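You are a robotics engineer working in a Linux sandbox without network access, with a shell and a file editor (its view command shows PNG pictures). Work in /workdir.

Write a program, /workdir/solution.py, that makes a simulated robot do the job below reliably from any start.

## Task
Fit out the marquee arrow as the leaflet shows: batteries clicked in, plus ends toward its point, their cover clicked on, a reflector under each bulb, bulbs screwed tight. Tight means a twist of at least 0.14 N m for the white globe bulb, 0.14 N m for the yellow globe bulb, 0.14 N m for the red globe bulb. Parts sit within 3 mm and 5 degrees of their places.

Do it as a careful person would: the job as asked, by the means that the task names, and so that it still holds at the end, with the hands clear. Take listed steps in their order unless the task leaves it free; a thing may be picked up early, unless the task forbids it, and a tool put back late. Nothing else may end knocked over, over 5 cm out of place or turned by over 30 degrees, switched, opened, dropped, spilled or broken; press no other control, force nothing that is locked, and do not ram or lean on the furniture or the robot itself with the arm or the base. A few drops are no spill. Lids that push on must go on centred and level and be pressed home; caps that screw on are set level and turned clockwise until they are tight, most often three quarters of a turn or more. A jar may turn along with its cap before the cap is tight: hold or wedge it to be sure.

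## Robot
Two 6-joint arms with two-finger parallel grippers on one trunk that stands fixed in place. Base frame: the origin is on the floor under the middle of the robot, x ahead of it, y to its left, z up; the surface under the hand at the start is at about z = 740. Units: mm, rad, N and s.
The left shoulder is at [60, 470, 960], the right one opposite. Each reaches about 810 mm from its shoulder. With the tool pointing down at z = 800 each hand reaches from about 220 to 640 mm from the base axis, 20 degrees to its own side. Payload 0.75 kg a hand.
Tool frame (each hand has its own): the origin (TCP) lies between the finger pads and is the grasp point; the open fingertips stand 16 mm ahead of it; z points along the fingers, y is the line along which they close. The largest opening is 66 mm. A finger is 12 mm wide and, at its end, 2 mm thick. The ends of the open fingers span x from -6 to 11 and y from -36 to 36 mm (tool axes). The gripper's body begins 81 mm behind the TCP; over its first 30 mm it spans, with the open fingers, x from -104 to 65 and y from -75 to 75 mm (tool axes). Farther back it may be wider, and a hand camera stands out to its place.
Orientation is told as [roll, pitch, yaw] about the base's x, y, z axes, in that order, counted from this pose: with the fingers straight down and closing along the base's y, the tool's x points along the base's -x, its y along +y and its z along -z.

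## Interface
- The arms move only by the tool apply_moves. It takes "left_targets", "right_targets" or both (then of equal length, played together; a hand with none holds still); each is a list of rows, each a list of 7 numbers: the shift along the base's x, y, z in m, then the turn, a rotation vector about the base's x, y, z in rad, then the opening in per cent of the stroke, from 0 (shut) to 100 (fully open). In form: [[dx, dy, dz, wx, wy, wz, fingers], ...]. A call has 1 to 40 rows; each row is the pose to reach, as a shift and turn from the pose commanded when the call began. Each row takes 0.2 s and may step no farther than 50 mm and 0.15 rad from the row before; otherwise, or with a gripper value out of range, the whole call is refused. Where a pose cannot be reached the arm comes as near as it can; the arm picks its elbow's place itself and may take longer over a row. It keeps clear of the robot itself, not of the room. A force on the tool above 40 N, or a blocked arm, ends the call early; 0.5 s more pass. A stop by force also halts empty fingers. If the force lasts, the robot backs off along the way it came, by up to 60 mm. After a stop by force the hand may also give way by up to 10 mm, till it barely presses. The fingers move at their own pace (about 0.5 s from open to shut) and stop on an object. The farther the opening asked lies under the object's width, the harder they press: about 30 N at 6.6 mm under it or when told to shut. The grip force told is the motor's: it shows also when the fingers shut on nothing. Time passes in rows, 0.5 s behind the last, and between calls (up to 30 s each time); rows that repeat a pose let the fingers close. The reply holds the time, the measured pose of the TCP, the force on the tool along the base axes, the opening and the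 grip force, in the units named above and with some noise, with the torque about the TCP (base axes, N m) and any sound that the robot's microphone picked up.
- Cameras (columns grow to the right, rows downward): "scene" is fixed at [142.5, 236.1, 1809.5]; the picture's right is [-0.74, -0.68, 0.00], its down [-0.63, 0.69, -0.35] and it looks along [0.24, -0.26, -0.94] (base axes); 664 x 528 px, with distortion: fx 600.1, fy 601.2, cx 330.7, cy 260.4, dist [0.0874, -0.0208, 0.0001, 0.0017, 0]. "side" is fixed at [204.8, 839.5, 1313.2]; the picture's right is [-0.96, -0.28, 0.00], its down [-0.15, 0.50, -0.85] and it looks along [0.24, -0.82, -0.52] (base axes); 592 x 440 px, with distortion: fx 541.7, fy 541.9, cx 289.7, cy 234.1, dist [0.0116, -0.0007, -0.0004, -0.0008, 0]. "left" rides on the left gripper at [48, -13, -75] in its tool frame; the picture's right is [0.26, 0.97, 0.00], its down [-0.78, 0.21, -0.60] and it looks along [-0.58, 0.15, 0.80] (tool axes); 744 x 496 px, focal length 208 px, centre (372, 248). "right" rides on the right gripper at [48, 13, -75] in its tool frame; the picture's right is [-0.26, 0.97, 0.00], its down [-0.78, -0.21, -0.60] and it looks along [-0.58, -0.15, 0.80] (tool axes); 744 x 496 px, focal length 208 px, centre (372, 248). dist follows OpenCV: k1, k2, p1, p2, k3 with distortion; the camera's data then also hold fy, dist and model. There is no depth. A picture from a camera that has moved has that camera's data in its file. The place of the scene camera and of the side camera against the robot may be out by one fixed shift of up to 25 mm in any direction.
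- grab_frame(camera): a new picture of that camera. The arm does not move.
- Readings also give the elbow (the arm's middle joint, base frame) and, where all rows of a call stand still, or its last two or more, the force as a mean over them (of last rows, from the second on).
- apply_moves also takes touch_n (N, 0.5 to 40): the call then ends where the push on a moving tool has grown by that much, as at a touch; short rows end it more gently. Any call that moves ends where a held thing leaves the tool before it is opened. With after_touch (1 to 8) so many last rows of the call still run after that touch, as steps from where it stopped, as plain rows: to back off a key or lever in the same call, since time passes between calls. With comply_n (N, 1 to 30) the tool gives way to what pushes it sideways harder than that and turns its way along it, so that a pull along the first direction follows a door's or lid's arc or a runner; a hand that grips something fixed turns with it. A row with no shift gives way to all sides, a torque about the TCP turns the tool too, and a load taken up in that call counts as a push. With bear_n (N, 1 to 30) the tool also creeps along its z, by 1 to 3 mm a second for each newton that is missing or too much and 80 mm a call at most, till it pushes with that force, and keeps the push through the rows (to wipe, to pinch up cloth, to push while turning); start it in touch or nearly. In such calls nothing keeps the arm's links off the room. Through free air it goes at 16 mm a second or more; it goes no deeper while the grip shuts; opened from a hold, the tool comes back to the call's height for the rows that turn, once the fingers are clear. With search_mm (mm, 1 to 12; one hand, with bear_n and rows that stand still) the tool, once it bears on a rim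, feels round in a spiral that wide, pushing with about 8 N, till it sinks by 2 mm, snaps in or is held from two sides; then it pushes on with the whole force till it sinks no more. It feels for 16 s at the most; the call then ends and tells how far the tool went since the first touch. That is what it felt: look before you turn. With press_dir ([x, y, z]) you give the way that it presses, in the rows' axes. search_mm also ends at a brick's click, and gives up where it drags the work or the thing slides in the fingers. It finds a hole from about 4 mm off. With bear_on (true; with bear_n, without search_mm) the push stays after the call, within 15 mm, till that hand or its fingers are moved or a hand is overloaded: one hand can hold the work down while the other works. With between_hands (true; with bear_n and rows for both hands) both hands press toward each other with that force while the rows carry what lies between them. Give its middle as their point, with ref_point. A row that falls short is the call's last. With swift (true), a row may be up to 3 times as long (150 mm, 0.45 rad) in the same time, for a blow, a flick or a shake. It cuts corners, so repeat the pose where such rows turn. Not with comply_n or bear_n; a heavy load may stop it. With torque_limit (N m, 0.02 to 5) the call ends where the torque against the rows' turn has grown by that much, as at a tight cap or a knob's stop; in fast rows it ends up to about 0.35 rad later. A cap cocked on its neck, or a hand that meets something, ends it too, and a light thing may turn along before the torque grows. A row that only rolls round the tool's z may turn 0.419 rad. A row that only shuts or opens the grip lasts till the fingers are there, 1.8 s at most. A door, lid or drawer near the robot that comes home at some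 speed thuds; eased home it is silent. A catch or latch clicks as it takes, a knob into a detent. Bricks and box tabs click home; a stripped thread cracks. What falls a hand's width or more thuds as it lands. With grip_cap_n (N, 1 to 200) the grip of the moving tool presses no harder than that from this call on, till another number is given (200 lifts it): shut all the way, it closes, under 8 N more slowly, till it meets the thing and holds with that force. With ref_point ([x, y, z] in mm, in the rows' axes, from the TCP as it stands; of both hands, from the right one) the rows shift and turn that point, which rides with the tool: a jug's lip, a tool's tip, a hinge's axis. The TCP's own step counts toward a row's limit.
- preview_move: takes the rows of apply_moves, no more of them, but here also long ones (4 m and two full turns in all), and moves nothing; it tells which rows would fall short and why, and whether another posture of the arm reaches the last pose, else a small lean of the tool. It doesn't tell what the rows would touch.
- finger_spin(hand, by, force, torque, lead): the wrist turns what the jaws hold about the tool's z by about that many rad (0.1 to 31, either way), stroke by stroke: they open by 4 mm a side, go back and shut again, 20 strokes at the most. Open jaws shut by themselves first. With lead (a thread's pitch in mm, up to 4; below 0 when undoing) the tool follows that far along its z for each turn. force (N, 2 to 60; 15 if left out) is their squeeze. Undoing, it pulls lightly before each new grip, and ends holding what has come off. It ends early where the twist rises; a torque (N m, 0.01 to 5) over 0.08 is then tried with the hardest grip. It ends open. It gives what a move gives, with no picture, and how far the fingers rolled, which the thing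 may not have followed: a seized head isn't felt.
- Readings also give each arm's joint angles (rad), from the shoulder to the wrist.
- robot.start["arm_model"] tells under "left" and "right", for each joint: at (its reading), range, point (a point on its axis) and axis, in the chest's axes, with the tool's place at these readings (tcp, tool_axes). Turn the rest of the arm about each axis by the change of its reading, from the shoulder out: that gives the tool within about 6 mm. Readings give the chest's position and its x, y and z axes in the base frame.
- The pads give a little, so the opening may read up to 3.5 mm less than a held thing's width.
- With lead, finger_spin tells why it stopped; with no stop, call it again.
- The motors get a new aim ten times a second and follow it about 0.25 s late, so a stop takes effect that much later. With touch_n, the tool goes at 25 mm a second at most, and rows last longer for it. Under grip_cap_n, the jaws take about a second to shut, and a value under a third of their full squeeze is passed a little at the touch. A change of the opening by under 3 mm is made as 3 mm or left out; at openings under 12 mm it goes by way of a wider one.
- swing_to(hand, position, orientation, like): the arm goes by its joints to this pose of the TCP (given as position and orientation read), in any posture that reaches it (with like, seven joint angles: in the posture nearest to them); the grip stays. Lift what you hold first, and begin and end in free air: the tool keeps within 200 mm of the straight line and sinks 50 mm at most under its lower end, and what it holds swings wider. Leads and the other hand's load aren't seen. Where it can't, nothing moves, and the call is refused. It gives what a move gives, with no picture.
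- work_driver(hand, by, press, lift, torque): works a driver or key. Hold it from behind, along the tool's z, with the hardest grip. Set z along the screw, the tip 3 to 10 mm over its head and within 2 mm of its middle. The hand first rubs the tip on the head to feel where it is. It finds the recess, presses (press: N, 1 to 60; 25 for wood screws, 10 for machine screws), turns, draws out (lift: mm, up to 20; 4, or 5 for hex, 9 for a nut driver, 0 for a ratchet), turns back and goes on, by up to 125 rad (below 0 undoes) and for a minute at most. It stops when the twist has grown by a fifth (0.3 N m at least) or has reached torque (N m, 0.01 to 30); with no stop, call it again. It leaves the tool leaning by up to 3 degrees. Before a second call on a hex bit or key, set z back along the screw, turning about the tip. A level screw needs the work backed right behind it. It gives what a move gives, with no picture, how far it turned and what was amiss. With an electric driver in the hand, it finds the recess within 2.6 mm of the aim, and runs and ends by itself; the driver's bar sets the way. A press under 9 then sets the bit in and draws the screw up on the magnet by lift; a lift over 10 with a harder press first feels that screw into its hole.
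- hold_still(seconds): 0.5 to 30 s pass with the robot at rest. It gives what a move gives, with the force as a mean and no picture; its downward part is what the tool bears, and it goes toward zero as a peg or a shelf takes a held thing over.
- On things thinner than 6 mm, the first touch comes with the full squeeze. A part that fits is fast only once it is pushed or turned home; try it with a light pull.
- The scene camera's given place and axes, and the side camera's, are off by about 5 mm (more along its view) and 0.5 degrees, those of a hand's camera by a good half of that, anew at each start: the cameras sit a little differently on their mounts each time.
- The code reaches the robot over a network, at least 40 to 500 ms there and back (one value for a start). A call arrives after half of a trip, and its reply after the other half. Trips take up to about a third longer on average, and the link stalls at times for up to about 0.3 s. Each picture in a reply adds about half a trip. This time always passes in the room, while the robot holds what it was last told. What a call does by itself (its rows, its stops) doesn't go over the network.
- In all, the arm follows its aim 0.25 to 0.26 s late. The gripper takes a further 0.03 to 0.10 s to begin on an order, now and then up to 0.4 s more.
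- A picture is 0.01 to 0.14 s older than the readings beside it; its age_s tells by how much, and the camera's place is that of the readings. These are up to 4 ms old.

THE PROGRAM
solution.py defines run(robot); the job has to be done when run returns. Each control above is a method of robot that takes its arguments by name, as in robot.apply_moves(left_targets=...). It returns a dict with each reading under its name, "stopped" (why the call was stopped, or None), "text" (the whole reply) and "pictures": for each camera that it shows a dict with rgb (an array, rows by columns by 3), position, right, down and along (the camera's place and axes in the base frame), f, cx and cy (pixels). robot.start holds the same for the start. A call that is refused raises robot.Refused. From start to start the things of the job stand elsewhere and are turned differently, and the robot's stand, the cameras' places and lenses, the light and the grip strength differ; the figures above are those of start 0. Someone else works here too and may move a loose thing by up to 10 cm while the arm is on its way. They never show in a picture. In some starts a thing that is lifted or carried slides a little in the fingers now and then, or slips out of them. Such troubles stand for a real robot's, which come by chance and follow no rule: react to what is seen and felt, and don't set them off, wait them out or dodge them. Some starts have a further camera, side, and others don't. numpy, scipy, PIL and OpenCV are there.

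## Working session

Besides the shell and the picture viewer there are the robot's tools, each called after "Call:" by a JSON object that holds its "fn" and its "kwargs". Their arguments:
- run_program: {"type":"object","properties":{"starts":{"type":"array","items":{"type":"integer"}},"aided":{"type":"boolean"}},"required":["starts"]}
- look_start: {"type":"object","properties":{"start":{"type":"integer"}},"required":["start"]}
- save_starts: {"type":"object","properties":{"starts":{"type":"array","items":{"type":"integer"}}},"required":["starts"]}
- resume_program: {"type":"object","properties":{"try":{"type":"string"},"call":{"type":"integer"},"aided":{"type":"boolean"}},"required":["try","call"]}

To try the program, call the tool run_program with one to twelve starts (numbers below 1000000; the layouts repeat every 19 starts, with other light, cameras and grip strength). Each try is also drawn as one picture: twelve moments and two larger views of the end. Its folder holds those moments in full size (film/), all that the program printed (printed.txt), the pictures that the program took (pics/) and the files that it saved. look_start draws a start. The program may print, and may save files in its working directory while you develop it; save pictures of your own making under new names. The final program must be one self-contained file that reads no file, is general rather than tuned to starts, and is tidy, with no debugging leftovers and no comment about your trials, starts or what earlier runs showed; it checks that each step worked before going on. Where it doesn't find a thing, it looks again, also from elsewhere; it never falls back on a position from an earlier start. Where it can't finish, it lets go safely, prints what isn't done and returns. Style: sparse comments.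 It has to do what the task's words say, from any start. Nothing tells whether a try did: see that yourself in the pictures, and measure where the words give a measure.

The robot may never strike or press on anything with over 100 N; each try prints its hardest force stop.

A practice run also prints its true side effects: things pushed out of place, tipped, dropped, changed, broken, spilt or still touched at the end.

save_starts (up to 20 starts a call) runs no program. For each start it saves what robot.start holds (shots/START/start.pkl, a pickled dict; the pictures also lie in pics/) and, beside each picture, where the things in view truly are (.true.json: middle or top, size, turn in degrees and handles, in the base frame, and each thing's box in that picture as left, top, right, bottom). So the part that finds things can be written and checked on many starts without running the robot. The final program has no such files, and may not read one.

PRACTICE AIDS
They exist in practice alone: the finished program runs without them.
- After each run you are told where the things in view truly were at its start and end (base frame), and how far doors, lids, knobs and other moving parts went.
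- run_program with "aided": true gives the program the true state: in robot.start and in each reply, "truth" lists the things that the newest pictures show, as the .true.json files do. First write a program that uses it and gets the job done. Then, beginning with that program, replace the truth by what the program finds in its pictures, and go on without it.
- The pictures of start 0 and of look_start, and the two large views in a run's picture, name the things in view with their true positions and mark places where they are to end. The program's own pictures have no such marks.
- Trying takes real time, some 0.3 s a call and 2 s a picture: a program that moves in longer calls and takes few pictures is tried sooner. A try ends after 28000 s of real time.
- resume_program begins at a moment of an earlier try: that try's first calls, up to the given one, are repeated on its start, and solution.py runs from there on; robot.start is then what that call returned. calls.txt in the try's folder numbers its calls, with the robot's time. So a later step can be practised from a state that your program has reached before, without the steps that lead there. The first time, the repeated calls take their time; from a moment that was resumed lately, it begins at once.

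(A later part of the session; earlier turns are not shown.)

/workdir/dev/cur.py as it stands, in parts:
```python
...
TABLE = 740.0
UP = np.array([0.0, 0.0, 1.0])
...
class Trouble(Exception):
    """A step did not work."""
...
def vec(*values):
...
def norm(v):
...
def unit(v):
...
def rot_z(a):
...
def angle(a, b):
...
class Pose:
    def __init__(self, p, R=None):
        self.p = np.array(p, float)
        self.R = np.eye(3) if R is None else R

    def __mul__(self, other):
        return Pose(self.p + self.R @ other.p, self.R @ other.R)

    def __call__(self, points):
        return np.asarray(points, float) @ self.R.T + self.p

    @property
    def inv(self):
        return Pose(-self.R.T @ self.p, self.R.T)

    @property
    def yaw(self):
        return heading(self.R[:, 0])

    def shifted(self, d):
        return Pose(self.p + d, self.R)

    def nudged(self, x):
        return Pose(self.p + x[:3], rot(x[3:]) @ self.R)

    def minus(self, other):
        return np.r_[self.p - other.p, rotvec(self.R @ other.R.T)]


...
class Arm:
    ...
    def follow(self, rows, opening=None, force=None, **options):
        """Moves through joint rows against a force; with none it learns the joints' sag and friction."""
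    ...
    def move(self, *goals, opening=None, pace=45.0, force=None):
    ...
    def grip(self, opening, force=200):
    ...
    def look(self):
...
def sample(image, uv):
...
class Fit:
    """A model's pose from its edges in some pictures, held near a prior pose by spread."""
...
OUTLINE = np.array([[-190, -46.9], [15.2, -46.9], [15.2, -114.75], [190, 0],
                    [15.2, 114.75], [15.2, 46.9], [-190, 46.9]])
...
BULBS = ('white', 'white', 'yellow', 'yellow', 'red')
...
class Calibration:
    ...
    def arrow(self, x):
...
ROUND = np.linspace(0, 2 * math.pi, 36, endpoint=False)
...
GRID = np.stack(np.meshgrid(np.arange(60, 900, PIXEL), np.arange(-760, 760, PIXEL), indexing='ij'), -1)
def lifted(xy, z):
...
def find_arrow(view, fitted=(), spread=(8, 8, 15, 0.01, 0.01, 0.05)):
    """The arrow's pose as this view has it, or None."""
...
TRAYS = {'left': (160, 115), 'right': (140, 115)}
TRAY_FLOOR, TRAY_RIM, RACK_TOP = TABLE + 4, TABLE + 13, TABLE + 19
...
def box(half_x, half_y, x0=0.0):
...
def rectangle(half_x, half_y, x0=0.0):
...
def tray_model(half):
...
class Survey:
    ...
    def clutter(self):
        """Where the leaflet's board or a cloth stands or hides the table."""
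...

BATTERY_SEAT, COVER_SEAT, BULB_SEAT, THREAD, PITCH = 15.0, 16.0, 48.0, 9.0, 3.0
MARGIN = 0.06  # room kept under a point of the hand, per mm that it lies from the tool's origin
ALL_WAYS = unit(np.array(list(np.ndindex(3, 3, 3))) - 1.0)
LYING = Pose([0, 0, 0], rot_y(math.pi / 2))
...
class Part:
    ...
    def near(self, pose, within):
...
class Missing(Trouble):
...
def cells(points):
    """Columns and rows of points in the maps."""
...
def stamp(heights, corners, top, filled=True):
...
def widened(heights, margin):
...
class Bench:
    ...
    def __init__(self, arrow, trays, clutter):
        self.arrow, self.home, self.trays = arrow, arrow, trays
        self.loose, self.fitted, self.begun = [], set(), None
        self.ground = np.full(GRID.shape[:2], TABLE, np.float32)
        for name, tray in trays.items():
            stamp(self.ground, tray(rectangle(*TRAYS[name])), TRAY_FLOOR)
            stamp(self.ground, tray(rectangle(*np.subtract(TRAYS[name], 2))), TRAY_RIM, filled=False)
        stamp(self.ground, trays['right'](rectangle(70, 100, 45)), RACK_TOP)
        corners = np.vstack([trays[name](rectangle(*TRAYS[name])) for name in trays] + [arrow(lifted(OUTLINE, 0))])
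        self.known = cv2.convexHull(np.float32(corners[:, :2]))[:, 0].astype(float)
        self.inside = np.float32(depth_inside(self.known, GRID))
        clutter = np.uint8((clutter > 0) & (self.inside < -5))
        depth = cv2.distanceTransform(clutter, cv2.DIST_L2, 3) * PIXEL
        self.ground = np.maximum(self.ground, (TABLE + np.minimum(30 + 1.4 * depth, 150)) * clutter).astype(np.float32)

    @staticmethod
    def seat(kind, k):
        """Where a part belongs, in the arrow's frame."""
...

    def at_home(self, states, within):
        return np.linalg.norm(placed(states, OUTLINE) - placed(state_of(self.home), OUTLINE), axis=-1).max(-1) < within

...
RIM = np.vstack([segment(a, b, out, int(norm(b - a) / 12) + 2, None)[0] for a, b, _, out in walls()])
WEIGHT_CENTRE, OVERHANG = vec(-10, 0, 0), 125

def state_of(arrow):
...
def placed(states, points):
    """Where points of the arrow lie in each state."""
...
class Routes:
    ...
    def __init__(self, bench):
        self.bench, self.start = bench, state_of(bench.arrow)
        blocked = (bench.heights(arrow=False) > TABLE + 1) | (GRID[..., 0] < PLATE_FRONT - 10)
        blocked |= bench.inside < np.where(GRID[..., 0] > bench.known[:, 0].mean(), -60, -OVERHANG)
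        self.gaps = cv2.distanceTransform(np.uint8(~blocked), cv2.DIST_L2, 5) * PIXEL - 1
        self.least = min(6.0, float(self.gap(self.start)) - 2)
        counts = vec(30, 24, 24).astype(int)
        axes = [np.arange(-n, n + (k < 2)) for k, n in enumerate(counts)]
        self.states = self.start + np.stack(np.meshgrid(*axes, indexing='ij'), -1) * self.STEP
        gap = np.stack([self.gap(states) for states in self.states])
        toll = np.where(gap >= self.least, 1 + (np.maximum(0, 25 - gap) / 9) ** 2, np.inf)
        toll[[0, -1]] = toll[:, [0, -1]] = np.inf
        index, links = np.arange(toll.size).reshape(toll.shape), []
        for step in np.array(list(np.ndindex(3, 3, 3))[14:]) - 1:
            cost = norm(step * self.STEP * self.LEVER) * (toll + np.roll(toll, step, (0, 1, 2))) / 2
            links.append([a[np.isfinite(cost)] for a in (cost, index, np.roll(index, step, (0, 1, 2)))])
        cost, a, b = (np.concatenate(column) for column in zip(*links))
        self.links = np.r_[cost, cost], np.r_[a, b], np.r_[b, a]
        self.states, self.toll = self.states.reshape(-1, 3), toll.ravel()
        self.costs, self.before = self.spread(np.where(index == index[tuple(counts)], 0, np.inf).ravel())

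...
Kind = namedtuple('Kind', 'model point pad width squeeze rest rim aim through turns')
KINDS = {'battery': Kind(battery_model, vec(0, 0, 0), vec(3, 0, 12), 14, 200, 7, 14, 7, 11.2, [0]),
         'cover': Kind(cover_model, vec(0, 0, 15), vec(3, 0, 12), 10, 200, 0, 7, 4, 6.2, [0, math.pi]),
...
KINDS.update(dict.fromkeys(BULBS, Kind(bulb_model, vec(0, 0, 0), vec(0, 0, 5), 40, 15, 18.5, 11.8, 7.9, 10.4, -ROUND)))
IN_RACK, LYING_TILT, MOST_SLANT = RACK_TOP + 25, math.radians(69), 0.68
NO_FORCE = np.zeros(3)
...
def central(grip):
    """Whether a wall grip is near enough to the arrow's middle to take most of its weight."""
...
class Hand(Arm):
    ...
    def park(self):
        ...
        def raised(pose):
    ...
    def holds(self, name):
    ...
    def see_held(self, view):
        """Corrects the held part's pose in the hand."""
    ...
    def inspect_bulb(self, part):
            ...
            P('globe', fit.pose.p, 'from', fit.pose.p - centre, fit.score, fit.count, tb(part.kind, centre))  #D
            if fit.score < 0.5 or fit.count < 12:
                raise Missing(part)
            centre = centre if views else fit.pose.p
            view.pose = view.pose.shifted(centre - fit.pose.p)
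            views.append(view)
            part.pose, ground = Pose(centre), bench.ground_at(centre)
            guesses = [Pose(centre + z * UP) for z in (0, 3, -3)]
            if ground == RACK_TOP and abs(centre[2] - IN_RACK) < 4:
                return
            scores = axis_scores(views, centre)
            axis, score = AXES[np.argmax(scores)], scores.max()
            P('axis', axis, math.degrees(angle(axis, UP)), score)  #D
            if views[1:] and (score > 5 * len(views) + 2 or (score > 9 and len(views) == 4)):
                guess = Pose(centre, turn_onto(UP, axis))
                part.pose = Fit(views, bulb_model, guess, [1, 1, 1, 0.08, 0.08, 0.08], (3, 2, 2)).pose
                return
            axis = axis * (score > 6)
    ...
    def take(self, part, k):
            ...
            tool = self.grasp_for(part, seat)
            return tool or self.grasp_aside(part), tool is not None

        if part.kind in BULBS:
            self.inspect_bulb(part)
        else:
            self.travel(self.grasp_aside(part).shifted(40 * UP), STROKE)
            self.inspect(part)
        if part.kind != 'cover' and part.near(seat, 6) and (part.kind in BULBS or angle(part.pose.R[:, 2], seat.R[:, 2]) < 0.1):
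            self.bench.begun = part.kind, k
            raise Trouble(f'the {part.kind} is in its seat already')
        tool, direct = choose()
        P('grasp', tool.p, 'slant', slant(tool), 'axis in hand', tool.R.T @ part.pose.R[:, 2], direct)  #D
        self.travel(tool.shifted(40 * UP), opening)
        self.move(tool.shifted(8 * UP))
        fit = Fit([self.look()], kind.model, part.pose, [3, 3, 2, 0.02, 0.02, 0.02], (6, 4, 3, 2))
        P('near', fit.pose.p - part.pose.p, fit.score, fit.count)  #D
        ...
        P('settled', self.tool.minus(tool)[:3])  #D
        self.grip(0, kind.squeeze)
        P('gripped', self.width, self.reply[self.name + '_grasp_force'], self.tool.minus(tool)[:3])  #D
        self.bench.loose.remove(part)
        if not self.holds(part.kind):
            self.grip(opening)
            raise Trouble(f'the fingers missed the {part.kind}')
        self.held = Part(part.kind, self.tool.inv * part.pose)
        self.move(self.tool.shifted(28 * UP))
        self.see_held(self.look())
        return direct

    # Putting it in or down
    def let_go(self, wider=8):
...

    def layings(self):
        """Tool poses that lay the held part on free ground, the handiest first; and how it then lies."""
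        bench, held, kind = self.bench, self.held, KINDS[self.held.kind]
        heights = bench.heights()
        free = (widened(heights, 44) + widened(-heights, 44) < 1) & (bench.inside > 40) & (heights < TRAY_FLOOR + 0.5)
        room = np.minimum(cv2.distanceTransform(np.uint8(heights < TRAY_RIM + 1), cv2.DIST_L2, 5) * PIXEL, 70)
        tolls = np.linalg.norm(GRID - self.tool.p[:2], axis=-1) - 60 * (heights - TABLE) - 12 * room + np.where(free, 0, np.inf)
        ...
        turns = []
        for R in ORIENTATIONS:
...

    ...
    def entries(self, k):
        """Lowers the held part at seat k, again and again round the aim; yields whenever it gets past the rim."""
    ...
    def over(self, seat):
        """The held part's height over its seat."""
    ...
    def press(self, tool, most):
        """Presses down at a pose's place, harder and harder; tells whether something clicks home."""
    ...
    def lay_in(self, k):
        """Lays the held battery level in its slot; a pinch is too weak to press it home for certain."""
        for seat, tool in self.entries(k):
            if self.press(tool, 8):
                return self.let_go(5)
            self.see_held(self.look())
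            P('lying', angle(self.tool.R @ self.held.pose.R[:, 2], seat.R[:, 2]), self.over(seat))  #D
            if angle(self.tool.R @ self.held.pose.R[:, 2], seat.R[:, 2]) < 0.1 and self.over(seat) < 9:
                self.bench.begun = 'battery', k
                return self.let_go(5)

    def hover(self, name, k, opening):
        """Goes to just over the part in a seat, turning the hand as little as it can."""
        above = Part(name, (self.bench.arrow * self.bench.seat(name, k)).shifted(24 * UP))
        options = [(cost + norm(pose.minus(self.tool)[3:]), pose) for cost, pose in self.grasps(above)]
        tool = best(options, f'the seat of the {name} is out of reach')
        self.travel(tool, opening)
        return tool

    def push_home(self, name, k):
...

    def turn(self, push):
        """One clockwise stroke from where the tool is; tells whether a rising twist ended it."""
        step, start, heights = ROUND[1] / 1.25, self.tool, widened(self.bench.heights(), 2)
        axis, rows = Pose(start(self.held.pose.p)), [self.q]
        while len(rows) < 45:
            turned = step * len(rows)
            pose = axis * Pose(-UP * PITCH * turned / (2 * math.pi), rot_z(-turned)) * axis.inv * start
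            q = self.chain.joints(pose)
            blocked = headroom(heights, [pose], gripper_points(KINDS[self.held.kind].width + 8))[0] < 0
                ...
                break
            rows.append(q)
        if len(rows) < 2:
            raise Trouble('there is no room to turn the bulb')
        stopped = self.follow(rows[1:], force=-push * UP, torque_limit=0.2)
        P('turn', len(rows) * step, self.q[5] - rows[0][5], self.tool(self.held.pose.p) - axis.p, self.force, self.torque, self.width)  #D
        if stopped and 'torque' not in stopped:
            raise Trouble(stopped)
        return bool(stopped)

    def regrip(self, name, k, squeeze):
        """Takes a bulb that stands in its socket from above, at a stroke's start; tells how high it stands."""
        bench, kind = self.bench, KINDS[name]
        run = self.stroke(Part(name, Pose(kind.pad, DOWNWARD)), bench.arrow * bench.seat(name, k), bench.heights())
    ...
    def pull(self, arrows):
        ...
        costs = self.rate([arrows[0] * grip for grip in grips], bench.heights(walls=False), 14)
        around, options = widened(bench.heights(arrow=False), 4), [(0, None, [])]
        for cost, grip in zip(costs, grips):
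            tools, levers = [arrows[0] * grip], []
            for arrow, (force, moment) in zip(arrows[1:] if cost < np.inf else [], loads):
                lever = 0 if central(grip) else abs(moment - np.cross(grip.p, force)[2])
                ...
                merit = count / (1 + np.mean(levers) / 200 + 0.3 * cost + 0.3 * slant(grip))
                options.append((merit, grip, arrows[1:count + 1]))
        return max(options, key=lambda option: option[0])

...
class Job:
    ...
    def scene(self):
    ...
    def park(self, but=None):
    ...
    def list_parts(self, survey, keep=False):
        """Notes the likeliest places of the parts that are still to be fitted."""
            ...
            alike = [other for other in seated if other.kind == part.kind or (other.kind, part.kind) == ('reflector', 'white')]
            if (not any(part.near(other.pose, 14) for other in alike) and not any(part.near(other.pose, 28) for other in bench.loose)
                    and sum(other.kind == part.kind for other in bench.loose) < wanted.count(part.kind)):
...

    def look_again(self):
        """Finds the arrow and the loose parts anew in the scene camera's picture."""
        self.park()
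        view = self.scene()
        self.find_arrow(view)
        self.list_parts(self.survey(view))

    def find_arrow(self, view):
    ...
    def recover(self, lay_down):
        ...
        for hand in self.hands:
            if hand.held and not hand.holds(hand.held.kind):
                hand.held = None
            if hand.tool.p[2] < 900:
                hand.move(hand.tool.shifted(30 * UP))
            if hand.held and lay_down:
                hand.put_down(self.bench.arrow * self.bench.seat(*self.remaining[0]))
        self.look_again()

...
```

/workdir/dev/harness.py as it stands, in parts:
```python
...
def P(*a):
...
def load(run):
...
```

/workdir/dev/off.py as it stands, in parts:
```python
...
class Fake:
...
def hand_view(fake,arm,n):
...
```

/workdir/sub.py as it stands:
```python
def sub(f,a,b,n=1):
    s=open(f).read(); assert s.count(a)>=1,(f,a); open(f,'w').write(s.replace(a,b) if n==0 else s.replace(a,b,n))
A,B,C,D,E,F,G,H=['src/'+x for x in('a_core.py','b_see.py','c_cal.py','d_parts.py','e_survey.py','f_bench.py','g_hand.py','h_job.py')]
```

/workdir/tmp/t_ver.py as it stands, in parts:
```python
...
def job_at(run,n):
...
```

```bash
cd /workdir && rm -rf tmp/src_026 && cp -r src tmp/src_026 && python3 - <<'E'
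from sub import *
# bench
sub(F,'''    @property
    def surface(self):''','''    def in_line(self, pose, within):
        """Whether that pose lies on the line of sight along which the part was seen."""
        return norm(np.cross(unit(self.pose.p - self.eye), pose.p - self.eye)) < within

    @property
    def surface(self):''')
sub(F,'''        self.arrow, self.home, self.trays = arrow, arrow, trays
        self.loose, self.fitted, self.begun = [], set(), None
        self.ground = np.full(GRID.shape[:2], TABLE, np.float32)
        for name, tray in trays.items():
            stamp(self.ground, tray(rectangle(*TRAYS[name])), TRAY_FLOOR)
            stamp(self.ground, tray(rectangle(*np.subtract(TRAYS[name], 2))), TRAY_RIM, filled=False)
        stamp(self.ground, trays['right'](rectangle(70, 100, 45)), RACK_TOP)
        corners''','''        self.arrow = self.home = arrow
        self.loose, self.fitted, self.begun = [], set(), None
        corners''')
sub(F,'''        self.ground = np.maximum(self.ground, (TABLE + np.minimum(30 + 1.4 * depth, 150)) * clutter).astype(np.float32)
''','''        self.clutter = np.float32(TABLE + np.minimum(30 + 1.4 * depth, 150) * clutter)
        self.set_trays(trays)

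    def set_trays(self, trays):
        self.trays, self.ground = trays, self.clutter.copy()
        for name, tray in trays.items():
            stamp(self.ground, tray(rectangle(*TRAYS[name])), TRAY_FLOOR)
            stamp(self.ground, tray(rectangle(*np.subtract(TRAYS[name], 2))), TRAY_RIM, filled=False)
        stamp(self.ground, trays['right'](rectangle(*RACK)), RACK_TOP)

    def racked(self, centre):
        """Whether a globe at that point belongs to a bulb that stands in a hole of the rack."""
        return box(RACK[0] - 12, RACK[1] - 12, RACK[2])(*self.trays['right'].inv(centre)[:2]) and abs(centre[2] - IN_RACK) < 4
''')
sub(F,'''BATTERY_SEAT, COVER_SEAT, BULB_SEAT, THREAD, PITCH = 15.0, 16.0, 48.0, 9.0, 3.0
''','''BATTERY_SEAT, COVER_SEAT, BULB_SEAT, THREAD, PITCH = 15.0, 16.0, 48.0, 9.0, 3.0
RACK, IN_RACK = (70, 100, 45), RACK_TOP + 25
''')
sub(G,"IN_RACK, LYING_TILT, MOST_SLANT = RACK_TOP + 25, math.radians(69), 0.68","LYING_TILT, MOST_SLANT = math.radians(69), 0.68")
sub(G,"            if ground == RACK_TOP and abs(centre[2] - IN_RACK) < 4:\n","            if bench.racked(centre):\n")
sub(F,'''    def at_home(self, states, within):''','''    def overhang(self, states):
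        """How far each corner of the arrow lies beyond what is known to be table."""
        return -sample(self.inside, cells(placed(states, OUTLINE)))

    def at_home(self, states, within):''')
sub(F,"WEIGHT_CENTRE, OVERHANG = vec(-10, 0, 0), 125","WEIGHT_CENTRE, SAFE_OVERHANG, MOST_OVERHANG = vec(-10, 0, 0), 70, 125")
sub(F,"-60, -OVERHANG)","-60, -MOST_OVERHANG)")
sub(F,'''        toll = np.where(gap >= self.least, 1 + (np.maximum(0, 25 - gap) / 9) ** 2, np.inf)
''','''        beyond = np.stack([bench.overhang(states).max(-1) for states in self.states]) - SAFE_OVERHANG
        toll = np.where(gap >= self.least, 1 + (np.maximum(0, 25 - gap) / 9) ** 2 + np.maximum(0, beyond) / 12, np.inf)
''')
# pull
sub(G,'''        around, options = widened(bench.heights(arrow=False), 4), [(0, None, [])]
''','''        around, options = widened(bench.heights(arrow=False), 4), [(0, None, [])]
        # Feet that are off the table catch on its edge unless their end of the arrow is raised.
        hanging = lifted(OUTLINE, 0)[bench.overhang(state_of(arrows[0])) > SAFE_OVERHANG + 15] - WEIGHT_CENTRE
''')
sub(G,'''                options.append((merit, grip, arrows[1:count + 1]))''','''                catches = len(hanging) and not (central(grip) and hanging.mean(0) @ (grip.p - WEIGHT_CENTRE) > 0)
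                options.append((merit / (1 + 9 * catches), grip, arrows[1:count + 1]))''')
# twist
sub(G,'''    def turn(self, push):
        """One clockwise stroke from where the tool is; tells whether a rising twist ended it."""
        step, start, heights = ROUND[1] / 1.25, self.tool, widened(self.bench.heights(), 2)
        axis, rows = Pose(start(self.held.pose.p)), [self.q]
        while len(rows) < 45:
            turned = step * len(rows)
            pose = axis * Pose(-UP * PITCH * turned / (2 * math.pi), rot_z(-turned)) * axis.inv * start
''','''    def helix(self, way, lead):
        """Joint rows that turn the held bulb about the upright as far as there is room, rising by lead each turn."""
        start, heights = self.tool, widened(self.bench.heights(), 2)
        axis, rows = Pose(start(self.held.pose.p)), [self.q]
        while len(rows) < 45:
            turned = TURN_STEP * len(rows)
            pose = axis * Pose(UP * lead * turned / (2 * math.pi), rot_z(way * turned)) * axis.inv * start
''')
sub(G,'''            rows.append(q)
        if len(rows) < 2:
            raise Trouble('there is no room to turn the bulb')
        stopped = self.follow(rows[1:], force=-push * UP, torque_limit=0.2)
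        P('turn', len(rows) * step, self.q[5] - rows[0][5], self.tool(self.held.pose.p) - axis.p, self.force, self.torque, self.width)  #D
''','''            rows.append(q)
        return rows[1:]

    def turn(self, push):
        """One clockwise stroke from where the tool is; tells whether a rising twist ended it."""
        rows = self.helix(-1, -PITCH)
        if not rows:
            raise Trouble('there is no room to turn the bulb')
        before = self.q[5], self.tool(self.held.pose.p)  #D
        stopped = self.follow(rows, force=-push * UP, torque_limit=0.2)
        P('turn', len(rows) * TURN_STEP, self.q[5] - before[0], self.tool(self.held.pose.p) - before[1], self.force, self.torque, self.width)  #D
''')
sub(G,"LYING_TILT, MOST_SLANT = math.radians(69), 0.68","LYING_TILT, MOST_SLANT, TURN_STEP = math.radians(69), 0.68, 0.14")
sub(G,'''        if part.kind != 'cover' and part.near(seat, 6)''','''        if any(part.near(self.bench.arrow * self.bench.seat(name, n), 8) for name, n in self.bench.fitted
               if name == part.kind or {name, part.kind} <= set(BULBS)):
            raise Missing(part, 'that was seen is fitted already')
        if part.kind != 'cover' and part.near(seat, 6)''')
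sub(G,'''        self.move(self.tool.shifted(28 * UP))
        self.see_held(self.look())
        return direct
''','''        if part.kind in BULBS and angle(part.pose.R[:, 2], UP) < 0.5 and not self.bench.racked(part.pose.p):
            self.work_loose()
        self.move(self.tool.shifted(28 * UP))
        self.see_held(self.look())
        return direct

    def work_loose(self):
        """Twists a bulb to and fro as it rises: outside the rack it stands upright only if its base is wedged."""
        turned = 0
        for way in (1, -1) * 8:
            rows = self.helix(way, 3.0) if turned < 20 else []
            turned += TURN_STEP * len(rows)
            stopped = rows and self.follow(rows, force=1.5 * UP)
            P('loosen', turned, self.tool.p, self.torque[2]) if rows else None  #D
            if stopped:
                raise Trouble(stopped)
''')
# back off
sub(G,'''    def layings(self):''','''    def back_off(self):
        """Rises a little; what does not come along is let go."""
        if self.width < 0.3:
            self.held = None
        try:
            self.move(self.tool.shifted(30 * UP))
        except Trouble:
            self.let_go(20)
            self.move(self.tool.shifted(30 * UP))

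    def layings(self):''')
sub(H,'''            if hand.held and not hand.holds(hand.held.kind):
                hand.held = None
            if hand.tool.p[2] < 900:
                hand.move(hand.tool.shifted(30 * UP))
            if hand.held and lay_down:
''','''            if hand.held or hand.tool.p[2] < 900:
                hand.back_off()
            if hand.held and (lay_down or not hand.holds(hand.held.kind)):
''')
sub(H,"not any(part.near(other.pose, 14) for other in alike) and not","not any(part.in_line(other.pose, 14) for other in alike) and not")
sub(H,'''        """Finds the arrow and the loose parts anew in the scene camera's picture."""
        self.park()
        view = self.scene()
        self.find_arrow(view)
        self.list_parts(self.survey(view))
''','''        """Finds the arrow, the trays and the loose parts anew in the scene camera's picture."""
        self.park()
        view = self.scene()
        self.find_arrow(view)
        survey = self.survey(view)
        trays = {name: survey.tray(name) for name in TRAYS}
        if all(tray and norm(tray.p - self.bench.trays[name].p) < 150 for name, tray in trays.items()):
            P('trays', *[tray.minus(self.bench.trays[name])[[0, 1, 5]] for name, tray in trays.items()])  #D
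            self.bench.set_trays(trays)
        self.list_parts(survey)
''')
# lay in
sub(G,'''        for seat, tool in self.entries(k):
            if self.press(tool, 8):
                return self.let_go(5)
            self.see_held(self.look())
            P('lying', angle(self.tool.R @ self.held.pose.R[:, 2], seat.R[:, 2]), self.over(seat))  #D
            if angle(self.tool.R @ self.held.pose.R[:, 2], seat.R[:, 2]) < 0.1 and self.over(seat) < 9:
                self.bench.begun = 'battery', k
                return self.let_go(5)
''','''        for seat, tool in self.entries(k):
            for _ in range(4):
                if self.press(tool, 8):
                    return self.let_go(5)
                self.see_held(self.look())
                rise = (self.tool.R @ self.held.pose.R)[2, 2]
                P('lying', rise, self.over(seat), self.bench.arrow.R.T @ (self.tool(self.held.pose.p) - seat.p))  #D
                if abs(rise) < 0.07 and self.over(seat) < 8.8:
                    self.bench.begun = 'battery', k
                    return self.let_go(5)
                # An end that is caught on the slot's wall tips up; the nub at the plus end is caught lower down.
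                tool = tool.shifted(seat.R[:, 2] * (1.2 if rise < -0.035 else -1.2))
                eased = Pose([*tool.p[:2], self.tool.p[2] + 2.5], tool.R)
                for _ in range(2):
                    self.move(eased, pace=6.0, force=NO_FORCE)
                self.move(eased.shifted(-4 * UP), pace=4.0, force=NO_FORCE)
''')
sub(G,"14, 200, 7, 14, 7, 11.2, [0])","14, 200, 7, 14, 7, 14.5, [0])")
E
cat > tmp/t_tray.py <<'E'
from t_ver import *
for run,ck_,ns in (('026_start25',321,(347,353,356)),('028_start25',None,(349,351,354,357,371)),('027_start25',None,(349,353,357,359))):
    L=load(run);F=Fake(L);J=job_at('026_start25',321);h=J.hands[1]
    for n in ns:
        if L[n]['name']!='grab_frame': continue
        v=hand_view(F,h,n);t=J.bench.trays['right']
        f=Fit([v],tray_model(TRAYS['right']),t,[3,3,0.5,1e-3,1e-3,0.02],(8,5,3,2))
        print(run,n,f.score,f.count,f.pose.minus(t)[[0,1,2,5]])
E
python3 build.py - && ./py tmp/t_tray.py
```

```text
026_start25 347 0.8378378378378378 31 [ 0.6  -1.69  0.01 -0.  ]
026_start25 353 0.0 0 [1.63 0.28 0.05 0.  ]
026_start25 356 0.0 0 [0. 0. 0. 0.]
028_start25 351 0.7758620689655172 45 [ 1.83 -2.19 -0.11 -0.02]
028_start25 354 0.6808510638297872 32 [ 2.23 -1.61 -0.21 -0.  ]
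028_start25 357 0.8666666666666667 52 [ 1.2  -2.92 -0.86 -0.  ]
028_start25 371 0.8333333333333334 55 [ 1.18 -2.59 -0.5  -0.  ]
027_start25 349 0.7878787878787878 26 [ 0.38 -1.44  0.    0.  ]
027_start25 353 0.725 29 [ 1.77 -2.09 -0.44 -0.02]
027_start25 357 0.16129032258064516 10 [-2.06 -1.83  0.08  0.02]
027_start25 359 0.19047619047619047 12 [-0.11 -3.74  0.21  0.  ]
```

```bash
cd /workdir && python3 - <<'E'
from sub import *
sub(G,'''            self.work_loose()
        self.move(self.tool.shifted(28 * UP))
''','''            self.work_loose()
        else:
            self.move(self.tool.shifted(LIFT * UP))
''')
sub(G,'''        turned = 0
        for way in (1, -1) * 8:''','''        def tray_seen():
            return Fit([self.look()], tray_model(TRAYS['right']), self.bench.trays['right'], [3, 3, 0.5, 1e-3, 1e-3, 0.02]).score

        start, before, turned = self.tool, tray_seen(), 0
        for way in (1, -1) * 8:''')
sub(G,'''            if stopped:
                raise Trouble(stopped)

    # Putting''','''            if stopped:
                raise Trouble(stopped)
        self.move(start.shifted(LIFT * UP))
        P('tray', before, tray_seen())  #D
        if before > 0.5 and tray_seen() < 0.4 * before:
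            self.move(start, pace=12.0, force=NO_FORCE)
            self.let_go(14)
            raise Trouble('the tray comes up with the bulb')

    # Putting''')
sub(G,"LYING_TILT, MOST_SLANT, TURN_STEP = math.radians(69), 0.68, 0.14","LYING_TILT, MOST_SLANT, TURN_STEP, LIFT = math.radians(69), 0.68, 0.14, 28")
E
python3 build.py - && cat tmp/t_route.py | head -60
```

```text
from t_list import *
import sys
def sim(i):
    J=truejob(i);B=J.bench;log=[]
    J.park=lambda but=None:None;J.find_arrow=lambda v:None;J.scene=lambda:None
    for h in J.hands:
        h.park=lambda:None
        def slide(grip,arrows,h=h):
            d=state_of(arrows[-1])-state_of(B.arrow);B.arrow=arrows[-1];log.append('%s%s(%.0f,%.0f°)'%(h.name[0],'^' if central(grip) else '',norm(d[:2]),np.degrees(wrap(d[2]))))
        h.slide=slide
    t=time.time()
    try:
        for name,k in STEPS:
            ps=[p for p in B.loose if p.kind==name]
            part=min(ps,key=lambda p:J.distance(J.hand_for(p),p)) if ps else None
            hand=J.hand_for(part) if part else None
            J.arrange([J.need(name,k,hand)]+[J.need(*s) for s in J.remaining[1:]])
            g=part and hand.grasp_for(part,B.arrow*B.seat(name,k))
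            log.append(name[0].upper()+('' if g else '?' if not part else '!'))
            if part: B.loose.remove(part)
            B.fitted.add((name,k))
        J.arrange([])
    except Trouble as e: log.append('FAIL '+str(e))
    print(i,' '.join(log),'%.0fs'%(time.time()-t),flush=True)
for i in map(int,sys.argv[1:]): sim(i)
```

```bash
cd /workdir && (./py tmp/t_route.py 0 1 2 3 4 5 6 7 8 9 > tmp/r1.txt 2>&1 & ./py tmp/t_route.py 10 11 12 13 14 15 16 17 18 > tmp/r2.txt 2>&1; wait); cat tmp/r1.txt tmp/r2.txt
```

```text
0 l^(103,112°) B B B C R R R R R l^(139,-75°) R Y Y W W! l(114,-38°) 4s
1 B B B l^(51,83°) C R R R R R l^(64,-38°) R! Y Y W W l(94,-45°) 4s
2 l^(92,30°) B B B l^(70,-60°) C R R R R R R Y Y W W r(89,30°) 4s
3 B B B l^(72,90°) C R R R R R l^(85,-60°) R Y Y W W l(63,-30°) 4s
4 B B B l^(76,38°) C R R R l^(64,-22°) R R R! Y Y W W! l^(92,-9°) r^(30,0°) 5s
5 B B B l^(95,30°) C R R R R l^(50,-22°) R R Y Y W! W l(110,-7°) 4s
6 B B B l^(81,97°) C R R R R R r^(92,-60°) R Y Y W W! r(126,-22°) l^(20,-15°) 5s
7 B B B l^(41,75°) C R R R R R l^(58,-38°) R! Y Y W W! l(78,-38°) 4s
8 r^(143,52°) B B B C R R r^(94,-67°) R R R R! Y Y W W r(51,15°) 5s
9 r^(94,-82°) B B B C R R R r^(89,113°) R R r^(28,22°) R Y Y W W r^(95,-52°) 5s
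10 l(57,38°) B B B l^(10,52°) C R l^(103,-105°) R R R R R Y l^(67,-7°) Y W l^(79,102°) r^(36,30°) W! l(92,-105°) 7s
11 l^(102,45°) B B B l^(42,-97°) C R R r^(94,30°) R R R R! r^(28,7°) Y Y W W r(120,15°) 6s
12 B B B l^(32,97°) C R R R R R l^(99,-52°) R Y Y W W! l(103,-45°) 4s
13 r^(130,7°) B B B C R r^(117,-105°) R R R R R r^(100,82°) Y Y W W r(71,15°) 5s
14 l^(200,-67°) B B B C R R l^(166,37°) R R R R! Y Y W W r(61,30°) 5s
15 l^(112,52°) B B B l^(22,-90°) C R R r^(42,15°) R R R R! r^(36,7°) Y Y W W r(112,15°) 6s
16 B B B l^(86,67°) C R R R l^(85,-90°) R R R! Y Y l^(89,75°) W W l(108,-52°) 5s
17 B B B l^(106,-112°) C R R R R R R Y Y W! W r^(51,47°) l^(50,60°) 4s
18 B B B r^(117,83°) C R R R R R l^(71,-52°) R Y Y W W r^(45,-30°) 4s
```

```bash
cd /workdir && python3 build.py dev/j.py
```

```text
(no output)
```

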